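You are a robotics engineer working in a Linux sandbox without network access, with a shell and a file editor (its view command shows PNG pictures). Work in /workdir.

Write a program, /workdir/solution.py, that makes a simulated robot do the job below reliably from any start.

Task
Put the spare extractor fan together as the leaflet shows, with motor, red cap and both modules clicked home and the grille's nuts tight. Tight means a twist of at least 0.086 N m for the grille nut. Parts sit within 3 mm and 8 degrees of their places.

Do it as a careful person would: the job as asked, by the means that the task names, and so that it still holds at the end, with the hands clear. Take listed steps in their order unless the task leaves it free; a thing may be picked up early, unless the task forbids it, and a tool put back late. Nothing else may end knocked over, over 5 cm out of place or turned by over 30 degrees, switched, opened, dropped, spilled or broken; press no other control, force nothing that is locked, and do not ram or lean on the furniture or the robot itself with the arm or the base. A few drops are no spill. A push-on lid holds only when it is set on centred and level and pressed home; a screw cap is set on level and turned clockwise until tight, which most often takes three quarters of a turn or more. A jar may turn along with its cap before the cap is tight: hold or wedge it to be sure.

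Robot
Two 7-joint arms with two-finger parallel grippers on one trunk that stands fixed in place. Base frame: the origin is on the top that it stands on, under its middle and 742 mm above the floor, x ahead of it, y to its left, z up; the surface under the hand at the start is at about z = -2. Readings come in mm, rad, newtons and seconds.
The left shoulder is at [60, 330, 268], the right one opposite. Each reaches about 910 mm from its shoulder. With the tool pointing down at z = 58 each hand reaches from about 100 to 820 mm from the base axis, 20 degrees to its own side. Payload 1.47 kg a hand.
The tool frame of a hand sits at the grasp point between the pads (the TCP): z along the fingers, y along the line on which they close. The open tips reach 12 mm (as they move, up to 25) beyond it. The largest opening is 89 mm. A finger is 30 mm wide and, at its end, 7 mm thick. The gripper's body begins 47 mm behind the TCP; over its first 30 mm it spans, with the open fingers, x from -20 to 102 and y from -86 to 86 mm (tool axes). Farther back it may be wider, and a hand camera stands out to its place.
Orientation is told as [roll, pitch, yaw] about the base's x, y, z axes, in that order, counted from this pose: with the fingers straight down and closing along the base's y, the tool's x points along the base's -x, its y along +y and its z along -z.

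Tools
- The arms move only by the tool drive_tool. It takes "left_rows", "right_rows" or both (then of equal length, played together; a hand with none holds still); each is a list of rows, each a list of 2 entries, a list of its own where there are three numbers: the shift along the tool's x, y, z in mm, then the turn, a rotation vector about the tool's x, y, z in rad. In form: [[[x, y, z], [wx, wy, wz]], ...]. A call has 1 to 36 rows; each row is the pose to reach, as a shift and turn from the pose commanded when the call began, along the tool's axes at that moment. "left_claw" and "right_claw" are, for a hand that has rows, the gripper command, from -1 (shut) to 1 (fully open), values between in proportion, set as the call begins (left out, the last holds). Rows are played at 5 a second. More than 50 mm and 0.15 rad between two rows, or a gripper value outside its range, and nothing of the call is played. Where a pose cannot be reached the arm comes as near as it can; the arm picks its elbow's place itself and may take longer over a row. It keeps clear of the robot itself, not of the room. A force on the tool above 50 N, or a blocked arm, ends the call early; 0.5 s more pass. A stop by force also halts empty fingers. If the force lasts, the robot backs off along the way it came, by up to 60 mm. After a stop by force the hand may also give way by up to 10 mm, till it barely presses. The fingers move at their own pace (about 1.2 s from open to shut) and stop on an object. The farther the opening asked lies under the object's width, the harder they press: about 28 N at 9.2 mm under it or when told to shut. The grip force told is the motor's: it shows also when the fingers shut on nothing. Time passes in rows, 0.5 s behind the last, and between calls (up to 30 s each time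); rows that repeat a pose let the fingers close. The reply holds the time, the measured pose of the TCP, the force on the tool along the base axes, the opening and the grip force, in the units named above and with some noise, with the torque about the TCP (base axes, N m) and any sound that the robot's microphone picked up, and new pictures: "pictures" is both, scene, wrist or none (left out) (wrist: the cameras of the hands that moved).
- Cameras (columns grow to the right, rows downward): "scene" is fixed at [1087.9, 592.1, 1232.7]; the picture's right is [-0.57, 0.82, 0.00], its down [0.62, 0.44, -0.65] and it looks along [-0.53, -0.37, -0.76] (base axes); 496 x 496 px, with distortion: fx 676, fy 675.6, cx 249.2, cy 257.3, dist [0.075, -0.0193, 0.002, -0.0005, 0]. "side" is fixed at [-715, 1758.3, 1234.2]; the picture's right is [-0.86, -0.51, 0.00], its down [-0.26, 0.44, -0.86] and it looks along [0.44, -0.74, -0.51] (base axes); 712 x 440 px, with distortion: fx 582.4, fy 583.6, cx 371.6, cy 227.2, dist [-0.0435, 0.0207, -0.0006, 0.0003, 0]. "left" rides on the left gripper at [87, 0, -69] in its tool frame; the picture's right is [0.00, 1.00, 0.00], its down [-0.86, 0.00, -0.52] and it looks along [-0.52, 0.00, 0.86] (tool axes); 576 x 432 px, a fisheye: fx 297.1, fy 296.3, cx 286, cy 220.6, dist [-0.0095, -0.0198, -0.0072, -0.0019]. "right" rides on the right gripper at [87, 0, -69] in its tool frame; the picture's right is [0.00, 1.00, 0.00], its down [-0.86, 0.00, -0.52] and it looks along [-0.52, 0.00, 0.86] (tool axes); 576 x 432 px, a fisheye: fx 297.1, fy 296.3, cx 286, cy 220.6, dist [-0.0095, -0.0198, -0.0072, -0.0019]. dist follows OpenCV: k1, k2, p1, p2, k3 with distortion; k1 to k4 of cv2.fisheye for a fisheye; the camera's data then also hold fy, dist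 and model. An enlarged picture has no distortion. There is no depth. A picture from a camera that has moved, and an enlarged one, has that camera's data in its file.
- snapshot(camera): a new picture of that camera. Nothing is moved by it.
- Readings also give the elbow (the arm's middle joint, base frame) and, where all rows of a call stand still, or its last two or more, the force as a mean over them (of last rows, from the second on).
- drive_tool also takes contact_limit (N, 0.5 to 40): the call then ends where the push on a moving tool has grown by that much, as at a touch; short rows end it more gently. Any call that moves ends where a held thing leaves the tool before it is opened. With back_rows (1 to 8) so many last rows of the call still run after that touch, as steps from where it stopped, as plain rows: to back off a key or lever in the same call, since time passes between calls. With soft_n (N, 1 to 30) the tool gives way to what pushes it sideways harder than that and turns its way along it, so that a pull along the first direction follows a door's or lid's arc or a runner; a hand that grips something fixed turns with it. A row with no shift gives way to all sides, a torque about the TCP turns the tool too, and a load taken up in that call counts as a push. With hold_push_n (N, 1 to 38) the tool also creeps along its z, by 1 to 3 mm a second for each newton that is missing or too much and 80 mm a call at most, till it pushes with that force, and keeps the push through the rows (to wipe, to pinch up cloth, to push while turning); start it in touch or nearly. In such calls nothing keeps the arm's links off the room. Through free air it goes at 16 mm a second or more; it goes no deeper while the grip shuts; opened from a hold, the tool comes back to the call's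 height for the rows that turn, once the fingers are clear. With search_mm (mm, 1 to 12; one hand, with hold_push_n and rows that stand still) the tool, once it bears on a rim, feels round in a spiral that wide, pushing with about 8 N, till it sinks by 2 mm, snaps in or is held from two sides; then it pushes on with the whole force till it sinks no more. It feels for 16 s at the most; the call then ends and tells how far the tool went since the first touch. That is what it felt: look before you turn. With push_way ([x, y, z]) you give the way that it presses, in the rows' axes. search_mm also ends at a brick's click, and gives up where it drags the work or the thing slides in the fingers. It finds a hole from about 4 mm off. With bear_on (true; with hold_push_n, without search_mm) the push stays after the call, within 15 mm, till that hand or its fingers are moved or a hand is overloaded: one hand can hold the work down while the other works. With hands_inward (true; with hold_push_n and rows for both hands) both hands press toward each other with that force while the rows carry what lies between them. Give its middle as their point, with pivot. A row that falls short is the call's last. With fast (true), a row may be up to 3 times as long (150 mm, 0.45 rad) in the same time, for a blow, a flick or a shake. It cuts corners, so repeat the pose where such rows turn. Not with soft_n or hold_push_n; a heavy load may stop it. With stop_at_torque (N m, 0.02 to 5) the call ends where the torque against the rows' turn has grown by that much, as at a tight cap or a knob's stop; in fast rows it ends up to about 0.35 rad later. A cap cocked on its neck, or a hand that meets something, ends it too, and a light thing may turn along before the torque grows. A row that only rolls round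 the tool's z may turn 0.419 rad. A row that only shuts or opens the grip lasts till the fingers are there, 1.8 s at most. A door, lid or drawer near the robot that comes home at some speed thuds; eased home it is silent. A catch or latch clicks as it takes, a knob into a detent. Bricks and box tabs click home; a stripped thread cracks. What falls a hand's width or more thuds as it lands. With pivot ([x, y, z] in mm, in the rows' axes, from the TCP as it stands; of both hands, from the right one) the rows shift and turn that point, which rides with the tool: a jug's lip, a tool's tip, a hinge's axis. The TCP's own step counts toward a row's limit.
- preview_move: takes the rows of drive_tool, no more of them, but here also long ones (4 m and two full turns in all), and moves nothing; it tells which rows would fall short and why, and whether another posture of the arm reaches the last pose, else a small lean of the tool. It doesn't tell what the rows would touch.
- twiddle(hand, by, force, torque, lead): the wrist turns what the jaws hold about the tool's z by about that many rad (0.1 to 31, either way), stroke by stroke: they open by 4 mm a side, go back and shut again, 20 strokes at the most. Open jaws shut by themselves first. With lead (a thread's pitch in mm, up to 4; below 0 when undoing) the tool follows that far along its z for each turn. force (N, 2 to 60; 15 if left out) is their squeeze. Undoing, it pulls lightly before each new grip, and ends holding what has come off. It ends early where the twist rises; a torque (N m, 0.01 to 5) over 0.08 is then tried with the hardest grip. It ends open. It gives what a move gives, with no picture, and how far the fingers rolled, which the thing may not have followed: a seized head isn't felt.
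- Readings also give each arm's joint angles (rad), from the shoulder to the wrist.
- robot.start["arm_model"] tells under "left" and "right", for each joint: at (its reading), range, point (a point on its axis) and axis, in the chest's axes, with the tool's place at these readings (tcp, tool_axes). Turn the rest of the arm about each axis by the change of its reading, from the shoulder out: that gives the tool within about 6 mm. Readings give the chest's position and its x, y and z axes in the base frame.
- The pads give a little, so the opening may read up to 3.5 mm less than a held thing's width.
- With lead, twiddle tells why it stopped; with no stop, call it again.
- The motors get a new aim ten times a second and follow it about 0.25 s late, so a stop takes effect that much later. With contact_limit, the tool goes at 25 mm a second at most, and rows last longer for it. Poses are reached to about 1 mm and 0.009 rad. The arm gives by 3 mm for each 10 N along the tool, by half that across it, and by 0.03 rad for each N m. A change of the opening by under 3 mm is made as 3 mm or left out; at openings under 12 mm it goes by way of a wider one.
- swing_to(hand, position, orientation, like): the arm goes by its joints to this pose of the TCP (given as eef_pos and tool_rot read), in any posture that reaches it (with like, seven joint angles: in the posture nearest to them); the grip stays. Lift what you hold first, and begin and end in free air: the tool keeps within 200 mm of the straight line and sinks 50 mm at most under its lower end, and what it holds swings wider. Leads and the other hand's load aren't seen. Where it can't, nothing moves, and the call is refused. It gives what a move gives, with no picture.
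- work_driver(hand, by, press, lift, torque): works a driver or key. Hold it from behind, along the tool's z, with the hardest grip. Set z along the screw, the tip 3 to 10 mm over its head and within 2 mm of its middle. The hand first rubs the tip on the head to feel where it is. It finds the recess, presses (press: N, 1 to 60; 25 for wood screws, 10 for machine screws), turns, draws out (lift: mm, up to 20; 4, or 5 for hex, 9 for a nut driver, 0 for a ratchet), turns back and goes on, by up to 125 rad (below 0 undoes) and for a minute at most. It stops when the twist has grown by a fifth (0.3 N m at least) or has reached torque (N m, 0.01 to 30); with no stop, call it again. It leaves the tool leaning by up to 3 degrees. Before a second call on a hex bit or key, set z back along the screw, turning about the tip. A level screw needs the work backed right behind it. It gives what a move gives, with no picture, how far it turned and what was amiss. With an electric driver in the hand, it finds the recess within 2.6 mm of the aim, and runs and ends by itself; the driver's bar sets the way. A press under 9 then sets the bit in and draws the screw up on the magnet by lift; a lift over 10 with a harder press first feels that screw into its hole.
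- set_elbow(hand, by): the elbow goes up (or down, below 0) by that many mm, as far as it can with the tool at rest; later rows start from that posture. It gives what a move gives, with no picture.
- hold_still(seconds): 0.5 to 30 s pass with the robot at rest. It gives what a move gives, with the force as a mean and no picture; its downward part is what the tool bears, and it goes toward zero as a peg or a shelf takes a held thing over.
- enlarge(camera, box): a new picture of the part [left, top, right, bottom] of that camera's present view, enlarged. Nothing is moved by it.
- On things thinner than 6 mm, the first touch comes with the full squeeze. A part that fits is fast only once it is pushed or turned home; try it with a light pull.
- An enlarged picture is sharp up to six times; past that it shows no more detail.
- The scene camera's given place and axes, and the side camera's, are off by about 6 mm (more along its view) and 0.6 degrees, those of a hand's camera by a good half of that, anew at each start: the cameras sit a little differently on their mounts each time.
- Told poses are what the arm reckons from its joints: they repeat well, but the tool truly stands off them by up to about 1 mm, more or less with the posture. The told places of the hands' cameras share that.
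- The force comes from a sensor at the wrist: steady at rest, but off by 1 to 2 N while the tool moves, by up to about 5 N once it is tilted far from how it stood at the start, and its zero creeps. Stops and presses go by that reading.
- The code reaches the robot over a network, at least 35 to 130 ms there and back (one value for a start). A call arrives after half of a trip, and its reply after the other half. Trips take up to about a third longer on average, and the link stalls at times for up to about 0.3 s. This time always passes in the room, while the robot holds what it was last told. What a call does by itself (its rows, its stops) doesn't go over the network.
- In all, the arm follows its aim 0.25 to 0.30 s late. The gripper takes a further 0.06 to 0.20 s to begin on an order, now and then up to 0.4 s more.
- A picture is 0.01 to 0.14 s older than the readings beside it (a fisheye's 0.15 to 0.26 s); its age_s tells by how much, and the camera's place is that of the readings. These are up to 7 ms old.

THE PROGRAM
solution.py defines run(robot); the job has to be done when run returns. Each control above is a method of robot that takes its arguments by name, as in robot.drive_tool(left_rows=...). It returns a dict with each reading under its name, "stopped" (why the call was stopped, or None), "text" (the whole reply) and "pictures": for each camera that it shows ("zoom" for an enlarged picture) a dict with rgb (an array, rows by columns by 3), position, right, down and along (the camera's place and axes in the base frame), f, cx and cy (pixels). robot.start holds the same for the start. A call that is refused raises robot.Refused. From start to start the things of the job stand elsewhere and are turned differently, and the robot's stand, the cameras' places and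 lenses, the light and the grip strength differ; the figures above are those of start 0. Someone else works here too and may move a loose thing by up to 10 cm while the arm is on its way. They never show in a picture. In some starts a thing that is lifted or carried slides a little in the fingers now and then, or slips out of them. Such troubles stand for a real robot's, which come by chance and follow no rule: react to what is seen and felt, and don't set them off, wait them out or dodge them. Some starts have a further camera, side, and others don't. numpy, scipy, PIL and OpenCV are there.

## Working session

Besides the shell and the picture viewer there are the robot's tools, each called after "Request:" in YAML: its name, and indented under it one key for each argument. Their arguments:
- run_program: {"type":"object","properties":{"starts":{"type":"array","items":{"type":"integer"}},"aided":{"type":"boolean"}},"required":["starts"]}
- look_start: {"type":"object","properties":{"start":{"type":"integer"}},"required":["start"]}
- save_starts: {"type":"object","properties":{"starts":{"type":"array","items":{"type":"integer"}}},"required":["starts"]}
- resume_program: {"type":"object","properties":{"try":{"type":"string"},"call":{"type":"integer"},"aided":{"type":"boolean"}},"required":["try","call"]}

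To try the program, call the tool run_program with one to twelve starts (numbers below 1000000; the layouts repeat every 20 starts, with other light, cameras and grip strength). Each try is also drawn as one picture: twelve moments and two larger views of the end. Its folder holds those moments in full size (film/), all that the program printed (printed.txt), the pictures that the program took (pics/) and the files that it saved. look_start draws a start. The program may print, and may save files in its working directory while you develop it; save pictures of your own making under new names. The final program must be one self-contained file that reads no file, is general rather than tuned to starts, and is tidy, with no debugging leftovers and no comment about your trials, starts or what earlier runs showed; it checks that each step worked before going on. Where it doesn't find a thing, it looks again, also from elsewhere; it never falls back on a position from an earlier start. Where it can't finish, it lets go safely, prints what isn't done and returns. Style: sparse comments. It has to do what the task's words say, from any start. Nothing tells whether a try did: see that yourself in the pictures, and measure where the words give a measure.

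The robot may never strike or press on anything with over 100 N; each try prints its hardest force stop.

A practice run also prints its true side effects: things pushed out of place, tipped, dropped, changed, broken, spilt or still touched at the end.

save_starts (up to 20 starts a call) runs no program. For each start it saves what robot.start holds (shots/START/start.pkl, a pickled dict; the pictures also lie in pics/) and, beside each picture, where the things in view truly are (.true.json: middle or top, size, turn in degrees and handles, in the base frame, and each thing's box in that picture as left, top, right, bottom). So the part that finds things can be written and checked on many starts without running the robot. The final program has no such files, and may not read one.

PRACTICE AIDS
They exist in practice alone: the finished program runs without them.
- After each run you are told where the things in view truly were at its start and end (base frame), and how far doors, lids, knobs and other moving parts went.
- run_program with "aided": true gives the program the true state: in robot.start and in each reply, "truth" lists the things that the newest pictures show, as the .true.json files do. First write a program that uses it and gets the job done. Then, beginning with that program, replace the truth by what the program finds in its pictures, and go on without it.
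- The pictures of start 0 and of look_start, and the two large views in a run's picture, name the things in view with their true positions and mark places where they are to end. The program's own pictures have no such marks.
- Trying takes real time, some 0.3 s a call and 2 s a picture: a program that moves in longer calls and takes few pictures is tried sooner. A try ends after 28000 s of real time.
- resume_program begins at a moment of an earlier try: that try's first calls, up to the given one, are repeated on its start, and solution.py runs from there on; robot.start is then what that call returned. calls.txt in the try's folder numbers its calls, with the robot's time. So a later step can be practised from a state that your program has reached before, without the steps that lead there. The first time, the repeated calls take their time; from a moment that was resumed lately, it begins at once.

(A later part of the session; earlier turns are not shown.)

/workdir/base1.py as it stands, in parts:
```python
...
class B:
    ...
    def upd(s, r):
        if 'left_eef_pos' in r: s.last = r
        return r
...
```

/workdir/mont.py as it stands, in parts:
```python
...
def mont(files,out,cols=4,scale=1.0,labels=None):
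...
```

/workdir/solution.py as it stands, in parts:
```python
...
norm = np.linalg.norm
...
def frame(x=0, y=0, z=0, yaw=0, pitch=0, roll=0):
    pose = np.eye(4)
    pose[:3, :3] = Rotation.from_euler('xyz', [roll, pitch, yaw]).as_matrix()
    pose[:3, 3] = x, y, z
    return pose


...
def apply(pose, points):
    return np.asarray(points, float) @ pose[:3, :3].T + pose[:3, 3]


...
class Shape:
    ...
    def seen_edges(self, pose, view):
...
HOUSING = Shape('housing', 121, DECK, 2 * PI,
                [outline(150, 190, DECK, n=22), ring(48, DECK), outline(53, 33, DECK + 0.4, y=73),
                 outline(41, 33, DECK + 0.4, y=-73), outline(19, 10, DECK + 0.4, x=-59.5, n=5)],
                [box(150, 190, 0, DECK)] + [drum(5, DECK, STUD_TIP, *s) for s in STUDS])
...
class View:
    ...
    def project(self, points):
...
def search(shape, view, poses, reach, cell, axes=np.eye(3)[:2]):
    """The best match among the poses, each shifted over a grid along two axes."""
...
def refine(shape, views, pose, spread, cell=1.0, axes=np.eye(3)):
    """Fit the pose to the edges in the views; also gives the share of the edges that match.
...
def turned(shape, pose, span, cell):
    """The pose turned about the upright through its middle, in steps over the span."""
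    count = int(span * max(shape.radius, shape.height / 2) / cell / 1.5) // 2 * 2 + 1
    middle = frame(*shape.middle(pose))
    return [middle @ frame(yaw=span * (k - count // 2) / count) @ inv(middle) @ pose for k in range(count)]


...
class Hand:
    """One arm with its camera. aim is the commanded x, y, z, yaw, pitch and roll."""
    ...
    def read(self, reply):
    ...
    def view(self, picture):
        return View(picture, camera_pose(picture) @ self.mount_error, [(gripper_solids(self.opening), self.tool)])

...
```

```bash
cd /workdir && cat src/c_view.py src/e_hand.py src/devtail.py && cat solution.py | tail -80
```

```text
# ---------------------------------------------------------------- measuring in pictures

def camera_pose(picture):
    pose = np.eye(4)
    pose[:3] = np.column_stack([picture[k] for k in ('right', 'down', 'along', 'position')])
    return pose


class View:
    """A picture, the pose of its camera and the solids (with their poses) that block the sight."""

    def __init__(self, picture, pose, blockers=()):
        self.picture, self.pose, self.blockers = picture, pose, list(blockers)
        self.rgb = picture['rgb']

    @property
    def eye(self):
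        return self.pose[:3, 3]

    def project(self, points):
        pic = self.picture
        q = (np.atleast_2d(points) - self.eye) @ self.pose[:3, :3]
        if pic.get('model') == 'fisheye':
            r = np.hypot(q[:, 0], q[:, 1]) + 1e-9
            angle = np.minimum(np.arctan2(r, q[:, 2]), 1.3)
            scale = angle * np.polyval([*pic['dist'][::-1], 1], angle ** 2) / r
        else:
            scale = 1 / np.maximum(q[:, 2], 1)
        return q[:, :2] * scale[:, None] * [pic['f'], pic.get('fy', pic['f'])] + [pic['cx'], pic['cy']]

    def sees(self, points):
        uv, rays = self.project(points), points - self.eye
        seen = (uv > 5).all(1) & (uv < np.subtract(self.rgb.shape[1::-1], 6)).all(1)
        seen &= rays @ self.pose[:3, 2] > np.cos(1.0) * norm(rays, axis=1)
        for solids, pose in self.blockers:
            back = inv(pose)
            seen[seen] = ~hidden(apply(back, points[seen]), apply(back, self.eye), solids, 0.6)
        return seen

    def pixels_per_mm(self, point):
        return self.picture['f'] / max((point - self.eye) @ self.pose[:3, 2], 20)

    def project_edges(self, edges, pose):
        """Pixels and pixel normals of a shape's edge points."""
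        uv = self.project(apply(pose, edges[:, :3]))
        way = self.project(apply(pose, edges[:, :3] + 0.1 * edges[:, 3:])) - uv
        return uv, np.c_[-way[:, 1], way[:, 0]] / (norm(way, axis=1)[:, None] + 1e-9)

    def edge_maps(self, scale):
        """How clearly the shrunk picture shows an edge, for each of 12 normal directions."""
        small = cv2.resize(self.tones(), None, fx=scale, fy=scale, interpolation=cv2.INTER_AREA)
        gx, gy = cv2.Sobel(small, -1, 1, 0) / 4, cv2.Sobel(small, -1, 0, 1) / 4
        maps = np.array([norm(gx * np.cos(a) + gy * np.sin(a), axis=2) for a in np.arange(12) * PI / 12])
        maps = (maps - 1.2 * np.roll(maps, 6, 0)).clip(0)
        return (maps / (maps + 25)).astype(np.float32)

    def tones(self):
        # The root evens out the contrast of dark and bright things.
        return cv2.GaussianBlur(20 * np.sqrt(self.rgb.astype(np.float32) + 10), (0, 0), 0.8)

    def nearest_edges(self, uv, normals, reach):
        """Sub-pixel edges along the normals, and whether each is a clear one."""
        steps = np.arange(-np.ceil(reach) - 2, np.ceil(reach) + 2.1, 0.5)
        tones, profile = self.tones(), 0
        for aside in (-3, -1.5, 0, 1.5, 3):
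            start = uv + aside * normals[:, ::-1] * [-1, 1]
            at = (start[:, None] + steps[:, None] * normals[:, None]).astype(np.float32)
            profile = profile + cv2.remap(tones, at, None, cv2.INTER_LINEAR, borderMode=cv2.BORDER_REPLICATE) / 5
        rise, steps = norm(profile[:, 4:] - profile[:, :-4], axis=2), steps[3:-3]
        before, here, after = rise[:, :-2], rise[:, 1:-1], rise[:, 2:]
        merit = (here >= before) * (here > after) * here * np.exp(-(steps / reach) ** 2)
        best = np.arange(len(uv)), merit.argmax(1)
        a, b, c = before[best], here[best], after[best]
        offset = steps[best[1]] + 0.25 * np.clip((a - c) / (a - 2 * b + c - 1e-6), -1, 1)
        return uv + offset[:, None] * normals, (merit[best] > 0) & (b > 7)


def search(shape, view, poses, reach, cell, axes=np.eye(3)[:2]):
    """The best match among the poses, each shifted over a grid along two axes."""
    middle = shape.middle(poses[0])
    scale = min(1, 1 / (cell * view.pixels_per_mm(middle)))
    maps = view.edge_maps(scale)
    maps[:, [0, -1]] = maps[:, :, [0, -1]] = 0
    steps = np.arange(-reach, reach + 0.01, cell)
    shifts = np.dstack(np.meshgrid(steps, steps)).reshape(-1, 2)
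    best = 0, poses[0]
    for pose in poses:
        edges = shape.seen_edges(pose, view)
        if len(edges) < 15:
            continue
        uv, normals = view.project_edges(edges, pose)
        points = apply(pose, edges[:, :3])
        slopes = np.array([view.project(points + axis) - uv for axis in axes])
        at = ((uv + 0.5 + np.tensordot(shifts, slopes, 1)) * scale).astype(int)
        way = np.round(np.arctan2(normals[:, 1], normals[:, 0]) * 12 / PI).astype(int) % 12
        merit = maps[way, at[..., 1].clip(0, maps.shape[1] - 1), at[..., 0].clip(0, maps.shape[2] - 1)].mean(1)
        if merit.max() > best[0]:
            best = merit.max(), frame(*shifts[merit.argmax()] @ axes) @ pose
    return best[1]


def refine(shape, views, pose, spread, cell=1.0, axes=np.eye(3)):
    """Fit the pose to the edges in the views; also gives the share of the edges that match.

    spread tells how far each of the three shifts and three turns may be off.
    """
    spread, change, share = np.array(spread, float), np.zeros(6), 0
    for reach in (2 * cell, cell, 0.6, 0.4):
        now, matches, total = nudged(pose, change * spread, axes), [], 0
        for view in views:
            edges = shape.seen_edges(now, view)
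            if len(edges) < 15:
                return now, 0
            density = view.pixels_per_mm(shape.middle(now))
            uv, normals = view.project_edges(edges, now)
            found, clear = view.nearest_edges(uv, normals, max(2, reach * density))
            matches.append((view, edges[clear, :3], found[clear], normals[clear], max(1.2, 0.4 * density)))
            total += len(edges)

        def misfit(c):
            trial = nudged(pose, c * spread, axes)
            return np.concatenate([((v.project(apply(trial, p)) - uv) * n).sum(1) / unit
                                   for v, p, uv, n, unit in matches])

        for _ in range(4):
            error = misfit(change)
            slope = np.column_stack([(misfit(change + 1e-3 * e) - error) / 1e-3 for e in np.eye(6)])
            weighted = slope.T / (1 + (error / reach) ** 2)
            change = change - np.linalg.solve(weighted @ slope + np.eye(6), weighted @ error + change)
        share = (abs(misfit(change)) < 1).sum() / total
    return nudged(pose, change * spread, axes), share


def turned(shape, pose, span, cell):
    """The pose turned about the upright through its middle, in steps over the span."""
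    count = int(span * max(shape.radius, shape.height / 2) / cell / 1.5) // 2 * 2 + 1
    middle = frame(*shape.middle(pose))
    return [middle @ frame(yaw=span * (k - count // 2) / count) @ inv(middle) @ pose for k in range(count)]


# ---------------------------------------------------------------- the hands

def tip_reach(opening):
    """How far the finger tips stand out beyond the TCP."""
    return np.sqrt(55 ** 2 - (opening / 2 - 9) ** 2) - 30.3


def gripper_solids(opening):
    tip, solids = tip_reach(opening), [box(64, 110, -150, -46)]
    for side in (-1, 1):
        solids += [box(30, 7, tip - 45, tip, y=side * (opening / 2 + 3.5)),
                   box(28, 13, tip - 45, tip - 9, y=side * (opening / 2 + 6.5)),
                   hull(corners(32, 18, tip - 37, y=side * (opening / 2 + 10)), corners(32, 70, -50, y=side * 48))]
    return solids


class Hand:
    """One arm with its camera. aim is the commanded x, y, z, yaw, pitch and roll."""

    def __init__(self, robot, name):
        self.robot, self.name = robot, name
        self.side = 1 if name == 'left' else -1
        self.shoulder = np.array([60, 330 * self.side])
        self.sounds = []
        self.read(robot.start)
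        self.aim = np.zeros(6)
        self.take_aim_from_reading()
        self.lens = robot.start['pictures'][name]
        self.mount = inv(self.tool) @ camera_pose(self.lens)
        self.mount_error = np.eye(4)

    def read(self, reply):
        self.reply = reply
        self.at = np.r_[reply[self.name + '_eef_pos'], reply[self.name + '_tool_rot'][::-1]]
        self.tool = frame(*self.at) @ FINGERS_DOWN
        self.opening = reply[self.name + '_width']
        self.force = np.array(reply.get(self.name + '_mean force', reply[self.name + '_wrist_force']))
        if reply.get('heard'):
            self.sounds.append(str(reply['heard']))
        return reply['stopped']

    def miss(self):
        off = self.at - self.aim
        return np.r_[off[:3], wrap(off[3:])]

    def take_aim_from_reading(self):
        self.aim, self.free_moves = self.aim + self.miss(), 0

    def drive(self, rows, opening=None, **options):
        if opening is not None:
            options[self.name + '_claw'] = float(np.clip(opening / 44.5 - 1, -1, 1))
        return self.read(self.robot.drive_tool(**{self.name + '_rows': rows}, **options))

    def wrist_turn(self, xy, yaw):
        """How far the wrist stands from its stop, where the camera faces the shoulder."""
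        way = xy - self.shoulder
        return self.side * (yaw - np.arctan2(way[1], way[0]))

    def aim_for(self, x, y, z, yaw, pitch=0, roll=0):
        """That aim, with the yaw wound so that the wrist stays within its range."""
        yaws = [w for w in wrap(yaw) + 2 * PI * np.arange(-2, 3) if -0.3 < self.wrist_turn([x, y], w) < 6.2]
        return np.array([x, y, z, min(yaws, key=lambda w: abs(w - self.aim[3])), pitch, roll])

    def go(self, *aims, step=40, settle=0, **options):
        """Move through the aims; gives the reason if the move was stopped."""
        path = [self.aim]
        for aim in aims:
            way = aim - path[-1]
            count = int(max(norm(way[:3]) / step, norm(way[3:]) / 0.13)) + 1
            path += list(np.linspace(path[-1], aim, count + 1)[1:])
        path = path[1:] + path[-1:] * settle
        for first in range(0, len(path), 36):
            back = inv(frame(*self.aim) @ FINGERS_DOWN)
            moves = [back @ frame(*aim) @ FINGERS_DOWN for aim in path[first:first + 36]]
            rows = [[m[:3, 3].tolist(), Rotation.from_matrix(m[:3, :3]).as_rotvec().tolist()] for m in moves]
            stopped = self.drive(rows, **options)
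            self.aim = path[first:first + 36][-1]
            if not stopped and (norm(self.miss()[:3]) > 6 or norm(self.miss()[3:]) > 0.06):
                stopped = 'out of reach'
            if stopped:
                self.take_aim_from_reading()
                return stopped
        if 'contact_limit' not in options:
            # Readings scatter round the commanded pose, so their running mean recovers it.
            self.free_moves += 1
            self.aim = self.aim + self.miss() / self.free_moves
        return None

    def at_height(self, z):
        return np.r_[self.aim[:2], z, self.aim[3:]]

    def stay(self, rows=1, **options):
        stopped = self.drive([[[0, 0, 0], [0, 0, 0]]] * rows, **options)
        if stopped or 'hold_push_n' in options:
            self.take_aim_from_reading()
        return stopped

    def view(self, picture):
        return View(picture, camera_pose(picture) @ self.mount_error, [(gripper_solids(self.opening), self.tool)])

    def snapshot(self):
        return self.view(self.robot.snapshot(camera=self.name)['pictures'][self.name])

    def zoom(self, point, radius):
        """An enlarged picture of what lies within the radius round the point."""
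        wide = View(self.lens, self.tool @ self.mount @ self.mount_error)
        half = np.clip(self.lens['f'] * np.arctan(radius / norm(point - wide.eye)), 24, 185)
        middle = np.clip(wide.project(point)[0], half, np.subtract(wide.rgb.shape[1::-1], half + 1))
        area = [int(v) for v in np.r_[middle - half, middle + half]]
        return self.view(self.robot.enlarge(camera=self.name, box=area)['pictures']['zoom'])




# ---- development only
import pickle as _pickle, time as _time
class _Recorder:
    def __init__(s, robot):
        s.robot, s.start, s.Refused, s.log = robot, robot.start, robot.Refused, []
    def __getattr__(s, name):
        def call(**kw):
            r = getattr(s.robot, name)(**kw)
            slim = dict(r); slim['pictures'] = {c: {k: v for k, v in p.items() if k != 'rgb'} for c, p in r.get('pictures', {}).items()}
            s.log.append((name, kw, slim))
            return r
        return call
_run = run
def run(robot):
    global _REC
    _REC = _Recorder(robot); t0 = _time.time()
    try:
        _run(_REC)
    finally:
        st = dict(robot.start); st['pictures'] = {c: {k: v for k, v in p.items() if k != 'rgb'} for c, p in st.get('pictures', {}).items()}
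        _pickle.dump((st, _REC.log), open('log.pkl', 'wb'))
        print('wall', round(_time.time() - t0), 'cpu', round(_time.process_time()))
            back = inv(frame(*self.aim) @ FINGERS_DOWN)
            moves = [back @ frame(*aim) @ FINGERS_DOWN for aim in path[first:first + 36]]
            rows = [[m[:3, 3].tolist(), Rotation.from_matrix(m[:3, :3]).as_rotvec().tolist()] for m in moves]
            stopped = self.drive(rows, **options)
            self.aim = path[first:first + 36][-1]
            if not stopped and (norm(self.miss()[:3]) > 6 or norm(self.miss()[3:]) > 0.06):
                stopped = 'out of reach'
            if stopped:
                self.take_aim_from_reading()
                return stopped
        if 'contact_limit' not in options:
            # Readings scatter round the commanded pose, so their running mean recovers it.
            self.free_moves += 1
            self.aim = self.aim + self.miss() / self.free_moves
        return None

    def at_height(self, z):
        return np.r_[self.aim[:2], z, self.aim[3:]]

    def stay(self, rows=1, **options):
        stopped = self.drive([[[0, 0, 0], [0, 0, 0]]] * rows, **options)
        if stopped or 'hold_push_n' in options:
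            self.take_aim_from_reading()
        return stopped

    def view(self, picture):
        return View(picture, camera_pose(picture) @ self.mount_error, [(gripper_solids(self.opening), self.tool)])

    def snapshot(self):
        return self.view(self.robot.snapshot(camera=self.name)['pictures'][self.name])

    def zoom(self, point, radius):
        """An enlarged picture of what lies within the radius round the point."""
        wide = View(self.lens, self.tool @ self.mount @ self.mount_error)
        half = np.clip(self.lens['f'] * np.arctan(radius / norm(point - wide.eye)), 24, 185)
        middle = np.clip(wide.project(point)[0], half, np.subtract(wide.rgb.shape[1::-1], half + 1))
        area = [int(v) for v in np.r_[middle - half, middle + half]]
        return self.view(self.robot.enlarge(camera=self.name, box=area)['pictures']['zoom'])


def run(robot):
    T = {}
    for t in robot.start['truth']: T.setdefault(t['name'], t)
    H = T['spare fan housing']['centre']
    hands = [Hand(robot, 'left'), Hand(robot, 'right')]
    for h in hands:
        print(h.go(h.aim_for(320, 420 * h.side, 300, 0.8 * h.side)))
    for h in hands:
        s = h.side
        for y, yaw in ((300, 0.15), (130, 0)):
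            print(h.go(h.aim_for(335, y * s, 300, yaw * s, 0.18), settle=2), h.reply[h.name + '_joint angles'])
            h.snapshot()
        for yaw, pitch, z in ((0.1, 0.4, 170), (1.3, 0, 170), (2.6, 0, 170)):
            print(h.go(h.aim_for(H[0] + 20 * np.cos(yaw), H[1] + 20 * s * np.sin(yaw), z, yaw * s, pitch), settle=3), h.reply[h.name + '_joint angles'])
            h.zoom(np.array([H[0], H[1], 45]), 125)
        h.go(h.aim_for(320, 420 * h.side, 300, 0.8 * h.side))


# ---- development only
import pickle as _pickle, time as _time
class _Recorder:
    def __init__(s, robot):
        s.robot, s.start, s.Refused, s.log = robot, robot.start, robot.Refused, []
    def __getattr__(s, name):
        def call(**kw):
            r = getattr(s.robot, name)(**kw)
            slim = dict(r); slim['pictures'] = {c: {k: v for k, v in p.items() if k != 'rgb'} for c, p in r.get('pictures', {}).items()}
            s.log.append((name, kw, slim))
            return r
        return call
_run = run
def run(robot):
    global _REC
    _REC = _Recorder(robot); t0 = _time.time()
    try:
        _run(_REC)
    finally:
        st = dict(robot.start); st['pictures'] = {c: {k: v for k, v in p.items() if k != 'rgb'} for c, p in st.get('pictures', {}).items()}
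        _pickle.dump((st, _REC.log), open('log.pkl', 'wb'))
        print('wall', round(_time.time() - t0), 'cpu', round(_time.process_time()))
```

```bash
cd /workdir && ls runs/008_start0 runs/008_start0/pics && cat mont.py && python3 mont.py v/m.png 4 0.7 runs/008_start0/pics/*.png
```

```text
runs/008_start0:
calls.txt
film
film.png
log.pkl
pics
printed.txt
solution.py

runs/008_start0/pics:
000_left.json
000_left.png
000_right.json
000_right.png
000_scene.json
000_scene.png
000_side.json
000_side.png
005_left.json
005_left.png
007_left.json
007_left.png
009_zoom.json
009_zoom.png
012_zoom.json
012_zoom.png
014_zoom.json
014_zoom.png
018_right.json
018_right.png
020_right.json
020_right.png
023_zoom.json
023_zoom.png
025_zoom.json
025_zoom.png
028_zoom.json
028_zoom.png
import sys
from PIL import Image, ImageDraw
def mont(files,out,cols=4,scale=1.0,labels=None):
    ims=[Image.open(f).convert('RGB') if isinstance(f,str) else Image.fromarray(f) for f in files]
    w=max(i.width for i in ims);h=max(i.height for i in ims)
    w=int(w*scale);h=int(h*scale)
    rows=(len(ims)+cols-1)//cols
    M=Image.new('RGB',(w*cols,h*rows))
    for k,i in enumerate(ims):
        i=i.resize((int(i.width*scale),int(i.height*scale)),Image.LANCZOS)
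        ImageDraw.Draw(i).text((3,3),labels[k] if labels else (files[k][-30:] if isinstance(files[k],str) else str(k)),fill=(255,0,255))
        M.paste(i,((k%cols)*w,(k//cols)*h))
    M.save(out)
if __name__=='__main__':
    mont(sys.argv[4:],sys.argv[1],int(sys.argv[2]),float(sys.argv[3]))
```

View /workdir/v/m.png

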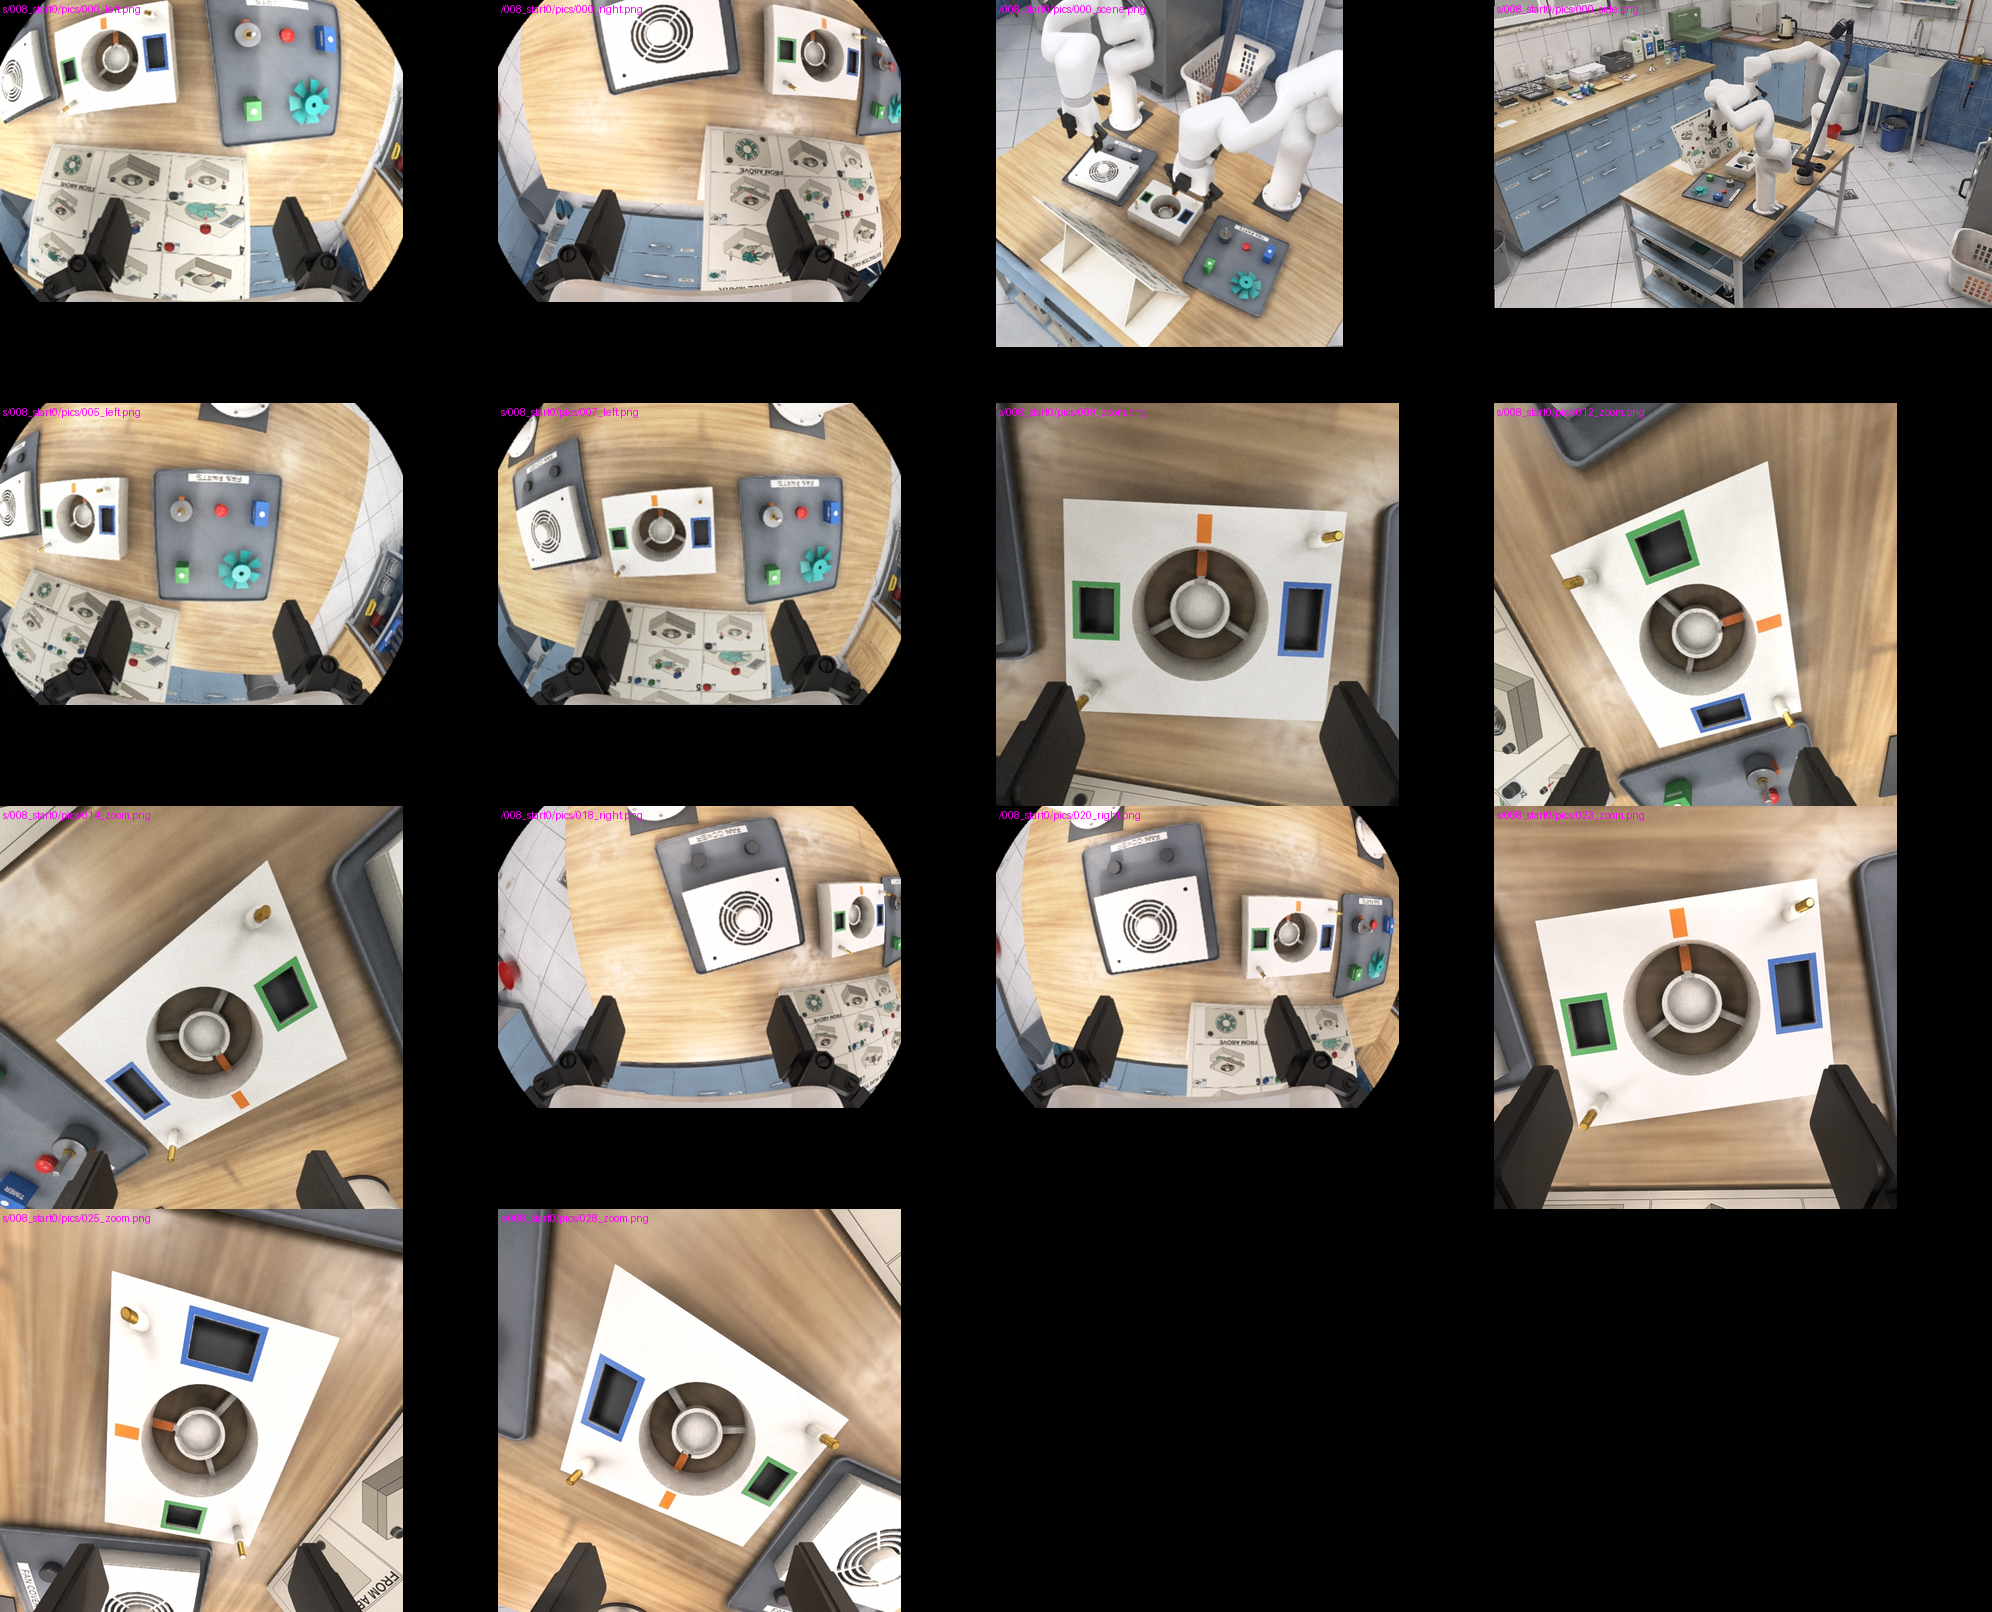

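```bash
cd /workdir && cat > rec.py <<'EOF'
"""dev: load recorded runs"""
import pickle, glob, json, os, numpy as np
from PIL import Image
def load(run):
    st, log = pickle.load(open(run + '/log.pkl', 'rb'))
    files = sorted(f for f in glob.glob(run + '/pics/*.png') if not os.path.basename(f).startswith('000'))
    for c in st['pictures']:
        f = f'{run}/pics/000_{c}.png'
        if os.path.exists(f): st['pictures'][c]['rgb'] = np.array(Image.open(f).convert('RGB'))
    k = 0
    for name, kw, r in log:
        for c, p in r['pictures'].items():
            if k < len(files):
                p['file'] = files[k]; p['rgb'] = np.array(Image.open(files[k]).convert('RGB'))
            k += 1
    return st, log
EOF
python3 - <<'EOF'
import rec, glob
from mont import mont
L=[];lab=[]
for s in (0,2,4,5,7,9,11,12,14,18,19):
    st,log=rec.load(f'runs/008_start{s}')
    sn=[r['pictures'][kw['camera']]['rgb'] for n,kw,r in log if n=='snapshot']
    L+= [sn[0],sn[2]]; lab+=[str(s)]*2
mont(L,'v/m.png',4,0.8,lab)
print({k:v for k,v in log[3][2]['pictures']['left'].items() if k!='rgb'})
print([ (t['name'],t) for t in st['truth']][:3])
EOF
```

```text
{'position': array([263.9, 288.5, 383.5]), 'right': array([-0.1512,  0.9885,  0.001 ]), 'down': array([0.9227, 0.1408, 0.359 ]), 'along': array([ 0.3547,  0.0553, -0.9334]), 'f': 297.1, 'cx': 286.0, 'cy': 220.6, 'fy': 296.3, 'dist': array([-0.0095, -0.0198, -0.0072, -0.0019]), 'model': 'fisheye', 'age_s': 0.191, 'file': 'runs/008_start19/pics/005_left.png'}
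[('spare fan housing', {'name': 'spare fan housing', 'centre': [334.0, 34.0, 41.0], 'size': [190.0, 150.0, 90.0], 'yaw': -100.0, 'tilt': 0, 'foot_top_z': [-4.0, 86.0]}), ('fan impeller', {'name': 'fan impeller', 'centre': [440.0, 364.0, 11.0], 'size': [87.0, 90.0, 22.0], 'yaw': -92.0, 'tilt': 0, 'foot_top_z': [0.0, 22.0]}), ('fan grille', {'name': 'fan grille', 'centre': [340.0, -228.0, 22.0], 'size': [190.0, 150.0, 44.0], 'yaw': -104.0, 'tilt': 0, 'foot_top_z': [0.0, 44.0]})]
```

View /workdir/v/m.png

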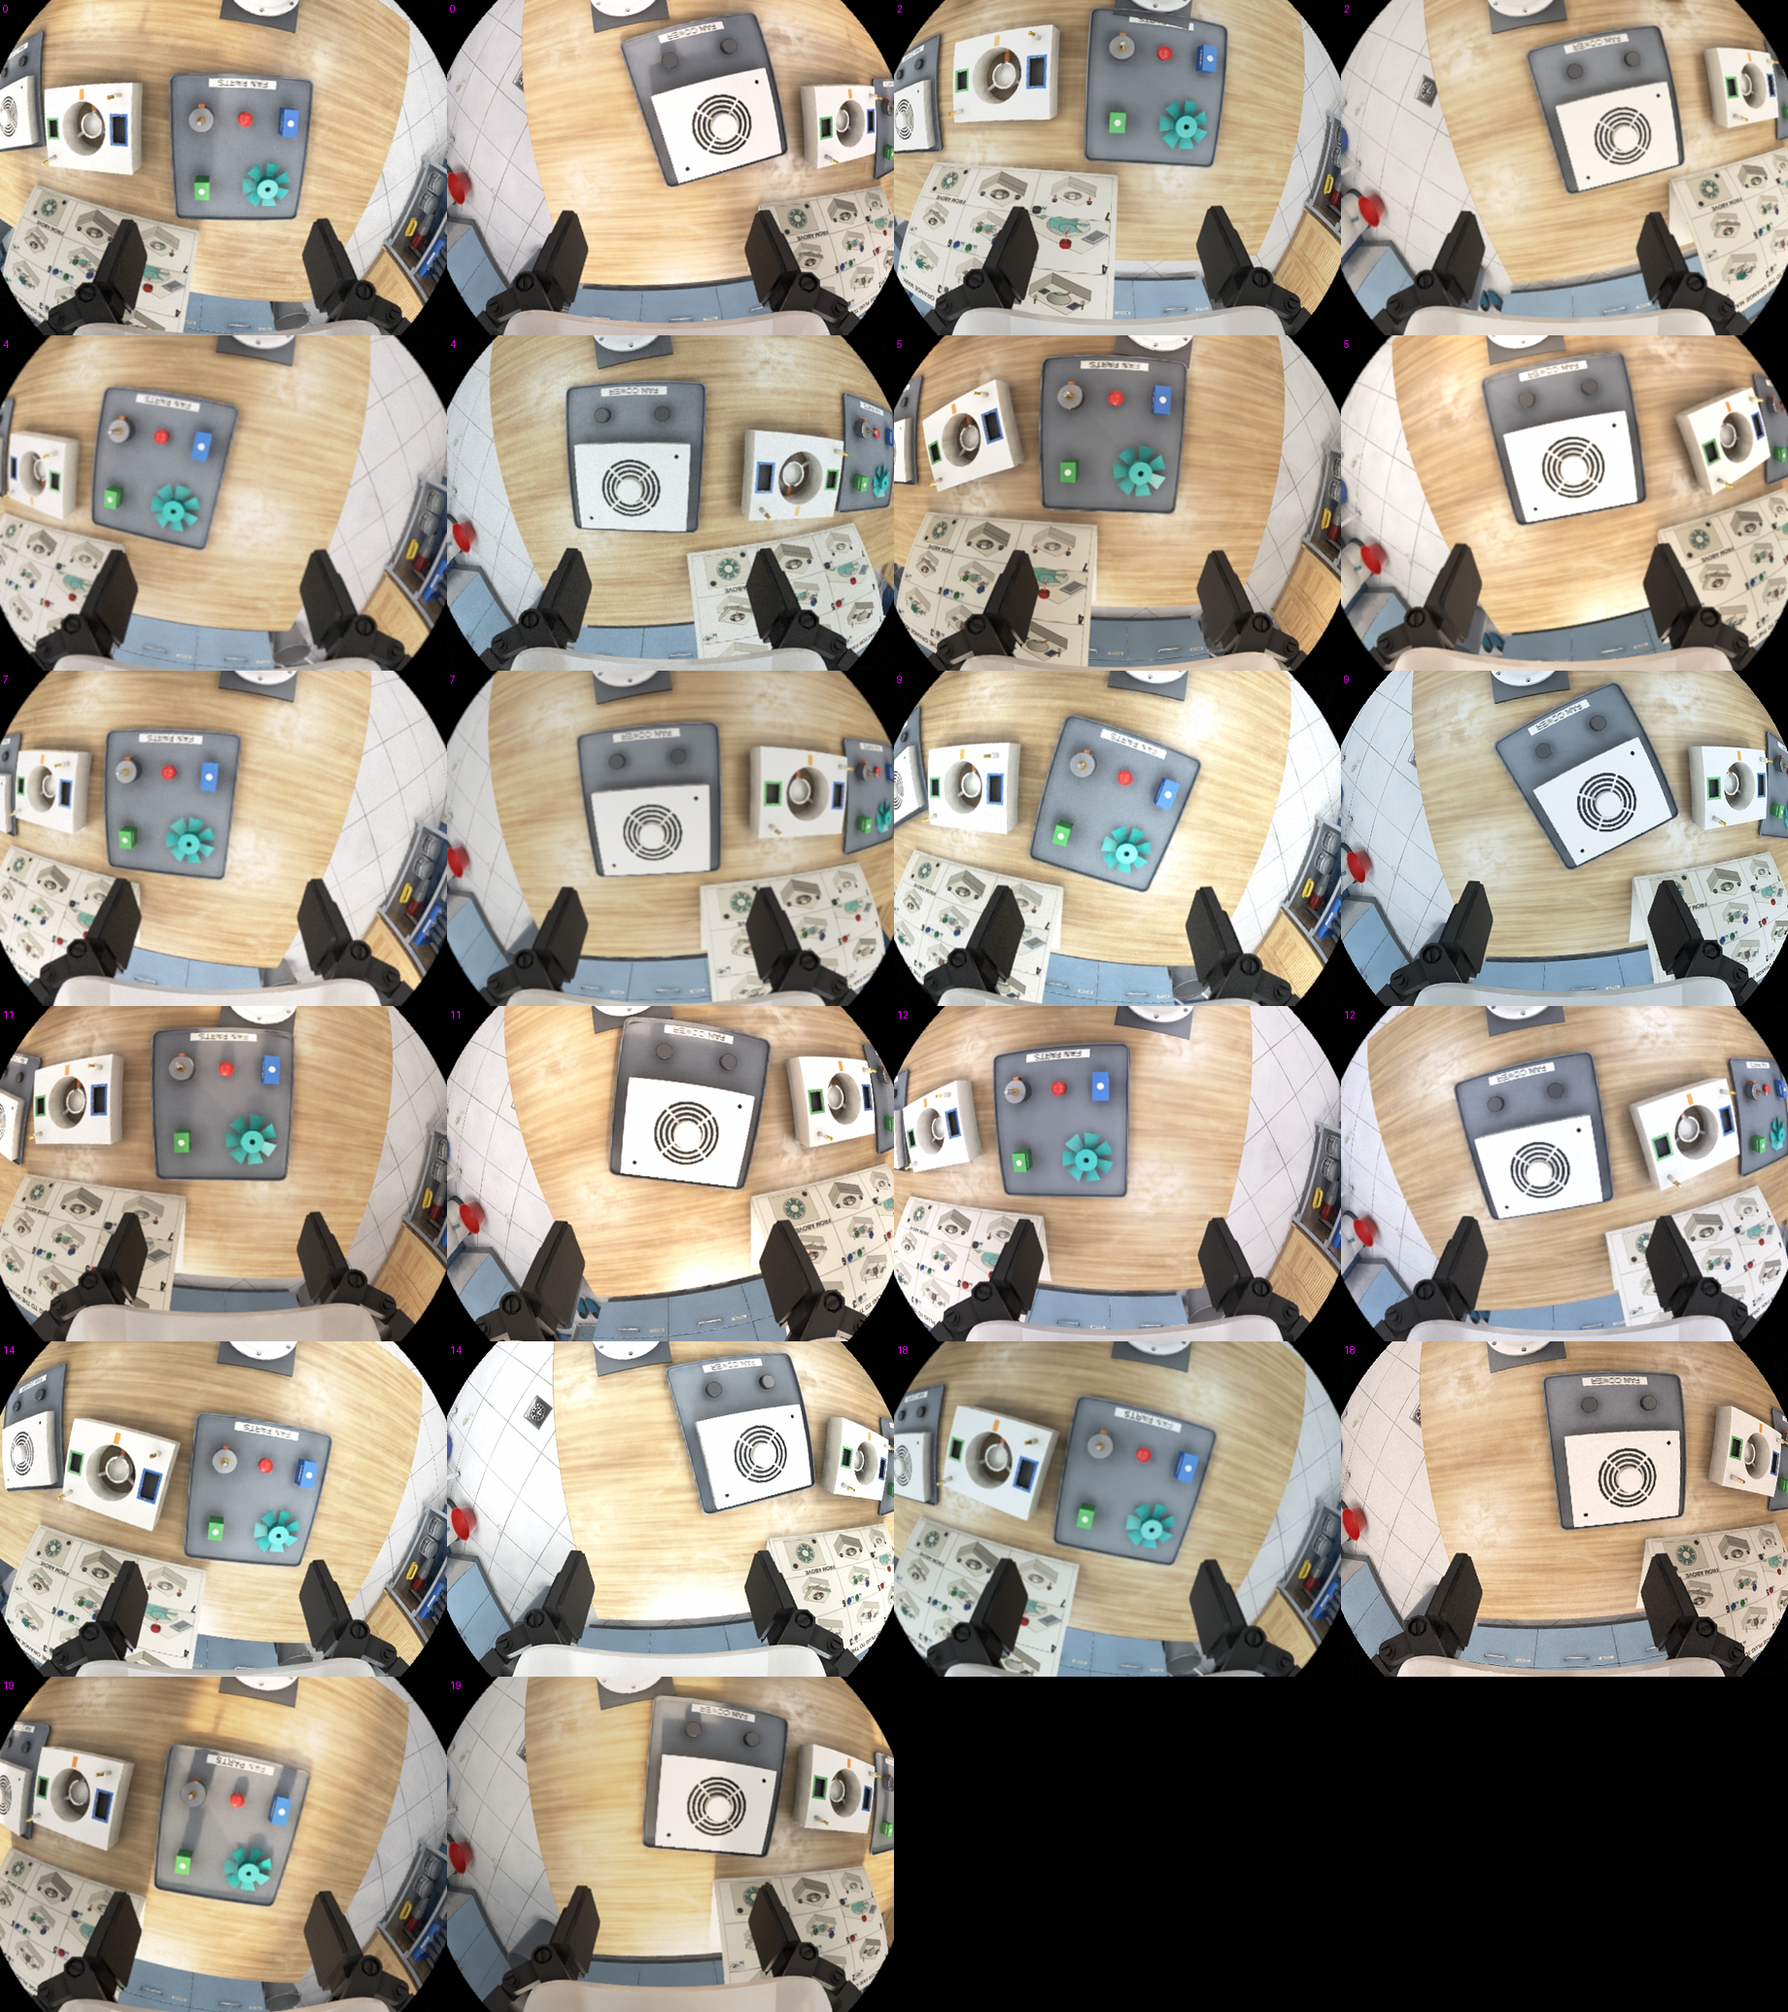

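```bash
cd /workdir && cat > build.sh <<'EOF'
#!/bin/bash
# build.sh [tail files...] : lib.py = all clean pieces; solution.py = lib + given tails
cat src/[a-z]_*.py > lib.py
if [ "$1" != "" ]; then cat lib.py "$@" > solution.py; fi
EOF
chmod +x build.sh && ./build.sh && cat > c1.py <<'EOF'
import rec, time
from lib import *
from mont import mont
np.set_printoptions(precision=2,suppress=True,linewidth=160)
def views_of(run):
    st,log=rec.load(run)
    class R: start=st
    hands={n:Hand(R,n) for n in ('left','right')}
    out=[]
    for n,kw,r in log:
        if 'left_eef_pos' in r:
            for h in hands.values(): h.read(r)
        if n in('snapshot','enlarge'):
            h=hands[kw['camera']]
            v=h.view(list(r['pictures'].values())[0]); v.hand=h.name; v.kind=n; v.tool=h.tool; v.opening=h.opening; v.truth=r.get('truth')
            out.append(v)
    return st,log,out
def truth(st,log):
    T={}
    for r in [st]+[l[2] for l in log]:
        for t in r.get('truth',[]) or []:
            k=t['name']
            if 'nut' in k:
                if k in T and norm(np.subtract(T[k]['centre'],t['centre']))>20: k+='2'
            T.setdefault(k,t)
    return {k:frame(t['centre'][0],t['centre'][1],t['foot_top_z'][0],np.radians(t['yaw']+90)) for k,t in T.items() if 'foot_top_z' in t}
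def draw(shape,view,pose,img=None,col=(255,0,255)):
    img=view.rgb.copy() if img is None else img
    e=shape.seen_edges(pose,view)
    for u,v in view.project(apply(pose,e[:,:3])): cv2.circle(img,(int(u*16),int(v*16)),14,col,-1,cv2.LINE_AA,4)
    return img
def p6(p): return np.r_[p[:3,3],np.degrees(Rotation.from_matrix(p[:3,:3]).as_euler('xyz'))]
if __name__=='__main__':
  for s in (0,2,4,5,7,9,11,12,14,18,19):
    st,log,V=views_of(f'runs/008_start{s}')
    T=truth(st,log); H=T['spare fan housing']
    print(s,p6(H), list(T) if s==0 else '')
    for v in V:
        if v.kind!='enlarge': continue
        t=time.time()
        g=frame(6,-5,0)@H@frame(yaw=0.05)
        p=search(HOUSING,v,turned(HOUSING,g,0.3,2.5),25,2.5)
        t1=time.time()
        p,sh=refine(HOUSING,[v],p,[10,10,10,.03,.03,.1],cell=2.5)
        print('  ',v.hand,p6(p),round(sh,2),round(t1-t,2),round(time.time()-t1,2))
EOF
python3 c1.py
```

```text
0 [346.  60.  -2.   0.   0.   3.] ['spare fan housing', 'fan impeller', 'fan grille', 'fan motor', 'impeller cap', 'timer module', 'damp sensor module', 'grille nut', 'grille nut2', 'fan leaflet', 'fan parts tray', 'fan cover tray']
   left [351.38  62.4   -3.34  -0.03  -0.12   3.29] 1.0 0.03 0.02
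   left [346.32  64.9   -1.12  -0.2   -0.2    3.23] 1.0 0.03 0.02
   left [341.72  61.17  -1.32  -0.07  -0.24   3.26] 1.0 0.03 0.02
   right [347.31  56.66  -3.58  -0.52  -0.47   3.11] 1.0 0.02 0.02
   right [344.73  58.42  -3.66  -0.34   0.08   2.95] 1.0 0.03 0.03
   right [345.1   61.39  -3.81   0.18   0.26   2.98] 1.0 0.02 0.02
2 [264.  93.  -8.   0.   0.   6.] 
   left [261.4   93.79  -8.28  -0.01   0.3    6.15] 1.0 0.02 0.02
   left [262.55  91.16  -9.21  -0.41   0.09   6.14] 1.0 0.02 0.02
   left [265.08  91.53  -9.1   -0.25  -0.24   6.16] 1.0 0.02 0.02
   right [265.22  91.97 -13.12   0.05   0.29   5.47] 1.0 0.02 0.02
   right [264.16  90.32 -12.11   0.27   0.08   5.44] 1.0 0.02 0.02
   right [261.22  93.04 -12.     0.1    0.03   5.45] 1.0 0.02 0.02
4 [374. -77.  -7.   0.   0. 173.] 
   left [375.91 -78.44  -3.24  -0.15  -0.14 172.66] 1.0 0.02 0.02
   left [377.1  -77.85  -2.97  -0.04  -0.1  172.67] 0.99 0.02 0.02
   left [376.53 -75.04  -2.96  -0.09   0.1  172.65] 0.99 0.02 0.02
   right [377.   -77.72  -9.78  -0.14   0.13 172.48] 1.0 0.02 0.02
   right [375.6  -79.27  -9.06  -0.14   0.16 172.52] 1.0 0.03 0.02
   right [373.66 -77.79  -9.2   -0.02   0.09 172.53] 1.0 0.02 0.02
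5 [308.  23.  -3.   0.   0.  20.] 
   left [312.12  23.82  -1.51  -0.5   -0.21  19.85] 1.0 0.02 0.02
   left [308.84  25.81  -0.57  -0.2   -0.41  19.69] 1.0 0.03 0.02
   left [306.62  23.43  -0.78   0.03  -0.23  19.7 ] 1.0 0.03 0.02
   right [305.98  22.46  -0.16  -0.28  -0.16  20.16] 1.0 0.02 0.02
   right [306.76  26.12  -1.31  -0.06   0.01  20.06] 0.99 0.02 0.02
   right [311.12  25.86  -1.32   0.08   0.01  20.07] 1.0 0.02 0.02
7 [338. -58. -10.   0.   0.  -5.] 
   left [338.25 -58.38 -12.57   0.28  -0.03  -4.87] 1.0 0.02 0.03
   left [340.16 -57.61 -12.37   0.12   0.    -4.85] 1.0 0.03 0.03
   left [338.71 -56.07 -12.08   0.01  -0.09  -4.86] 0.99 0.03 0.03
   right [340.96 -59.87  -8.52  -0.03  -0.24  -4.78] 1.0 0.03 0.03
   right [337.2  -60.    -7.81  -0.13  -0.14  -4.76] 0.99 0.03 0.03
   right [336.09 -57.54  -8.05  -0.07   0.13  -4.74] 0.99 0.03 0.03
9 [330.  36.  -8.   0.   0.   1.] 
   left [331.78  29.17  -3.5   -0.17   0.06   1.2 ] 0.99 0.03 0.03
   left [336.46  33.66  -3.32  -0.24  -0.19   1.11] 1.0 0.03 0.03
   left [333.91  41.79  -3.27   0.08  -0.28   1.1 ] 1.0 0.03 0.03
   right [330.04  40.89 -10.34   0.1   -0.1    1.14] 1.0 0.02 0.03
   right [333.97  37.   -10.39   0.11  -0.02   1.11] 0.99 0.03 0.03
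   right [330.91  32.45 -10.08   0.1    0.14   1.13] 1.0 0.03 0.03
11 [292.  18.  -3.   0.   0.   4.] 
   left [292.77  17.85 -14.32  -0.17  -0.14   4.41] 0.97 0.02 0.03
   left [293.22  22.68 -12.65   0.    -0.26   4.38] 0.76 0.02 0.03
   left [287.29  20.44 -13.11   0.02  -0.28   4.35] 1.0 0.03 0.03
   right [281.82  21.26  -0.26   1.17   5.41   4.63] 0.41 0.02 0.02
   right [285.36  23.47  -2.74  -0.7    4.09   4.52] 0.42 0.02 0.03
   right [292.71  19.53  -1.4   -0.1    1.     4.57] 0.5 0.02 0.02
12 [348. -69.  -2.   0.   0.  14.] 
   left [350.71 -66.52  -4.68  -0.12  -0.03  14.53] 1.0 0.02 0.03
   left [347.45 -65.57  -3.52  -0.18  -0.24  14.48] 1.0 0.03 0.03
   left [344.86 -69.59  -3.43   0.08  -0.21  14.49] 1.0 0.03 0.03
   right [345.02 -69.57  -3.75  -0.65   0.43  14.38] 1.0 0.02 0.03
   right [347.91 -69.04  -4.37  -0.22   0.34  14.27] 1.0 0.03 0.03
   right [348.9  -71.28  -4.66  -0.22   0.13  14.28] 0.99 0.03 0.03
14 [343. 117.  -5.   0.   0. -11.] 
   left [349.42 118.13  -9.19  -0.13   0.01 -10.71] 1.0 0.03 0.03
   left [344.97 123.93  -6.69  -0.22  -0.33 -10.76] 1.0 0.03 0.03
   left [337.48 120.46  -6.62   0.12  -0.31 -10.75] 1.0 0.03 0.02
   right [344.57 116.99 -11.69   0.28  -0.14 -11.  ] 0.99 0.02 0.03
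   right [345.43 113.32 -11.36   0.15  -0.33 -10.9 ] 1.0 0.03 0.03
   right [341.47 114.06 -11.32  -0.11  -0.24 -10.92] 1.0 0.03 0.03
18 [330.  91.  -3.   0.   0. -13.] 
   left [332.74  86.62   1.92  -0.19   0.21 -13.17] 1.0 0.02 0.03
   left [334.79  90.08   2.61  -0.23  -0.19 -13.23] 1.0 0.03 0.03
   left [332.72  95.39   2.72   0.2   -0.26 -13.23] 1.0 0.03 0.02
   right [330.25  89.91  -1.39   0.16  -0.11 -13.03] 1.0 0.02 0.03
   right [328.92  91.18  -1.97  -0.01  -0.09 -13.02] 0.99 0.03 0.03
   right [330.12  92.32  -1.85  -0.01   0.1  -13.  ] 1.0 0.03 0.03
19 [334.  34.  -4.   0.   0. -10.] 
   left [335.01  34.3   -0.29  -0.06  -0.22 -10.17] 1.0 0.03 0.03
   left [333.13  34.64  -0.31   0.21  -0.13 -10.22] 1.0 0.03 0.02
   left [332.95  34.81  -0.29   0.23   0.31 -10.19] 1.0 0.03 0.03
   right [333.7   37.05 -13.82  -0.01   0.29 -10.16] 0.99 0.02 0.03
   right [336.74  30.69 -12.99   0.22   0.2  -10.19] 1.0 0.03 0.02
   right [331.36  29.02 -12.78   0.21  -0.13 -10.17] 1.0 0.03 0.02
```

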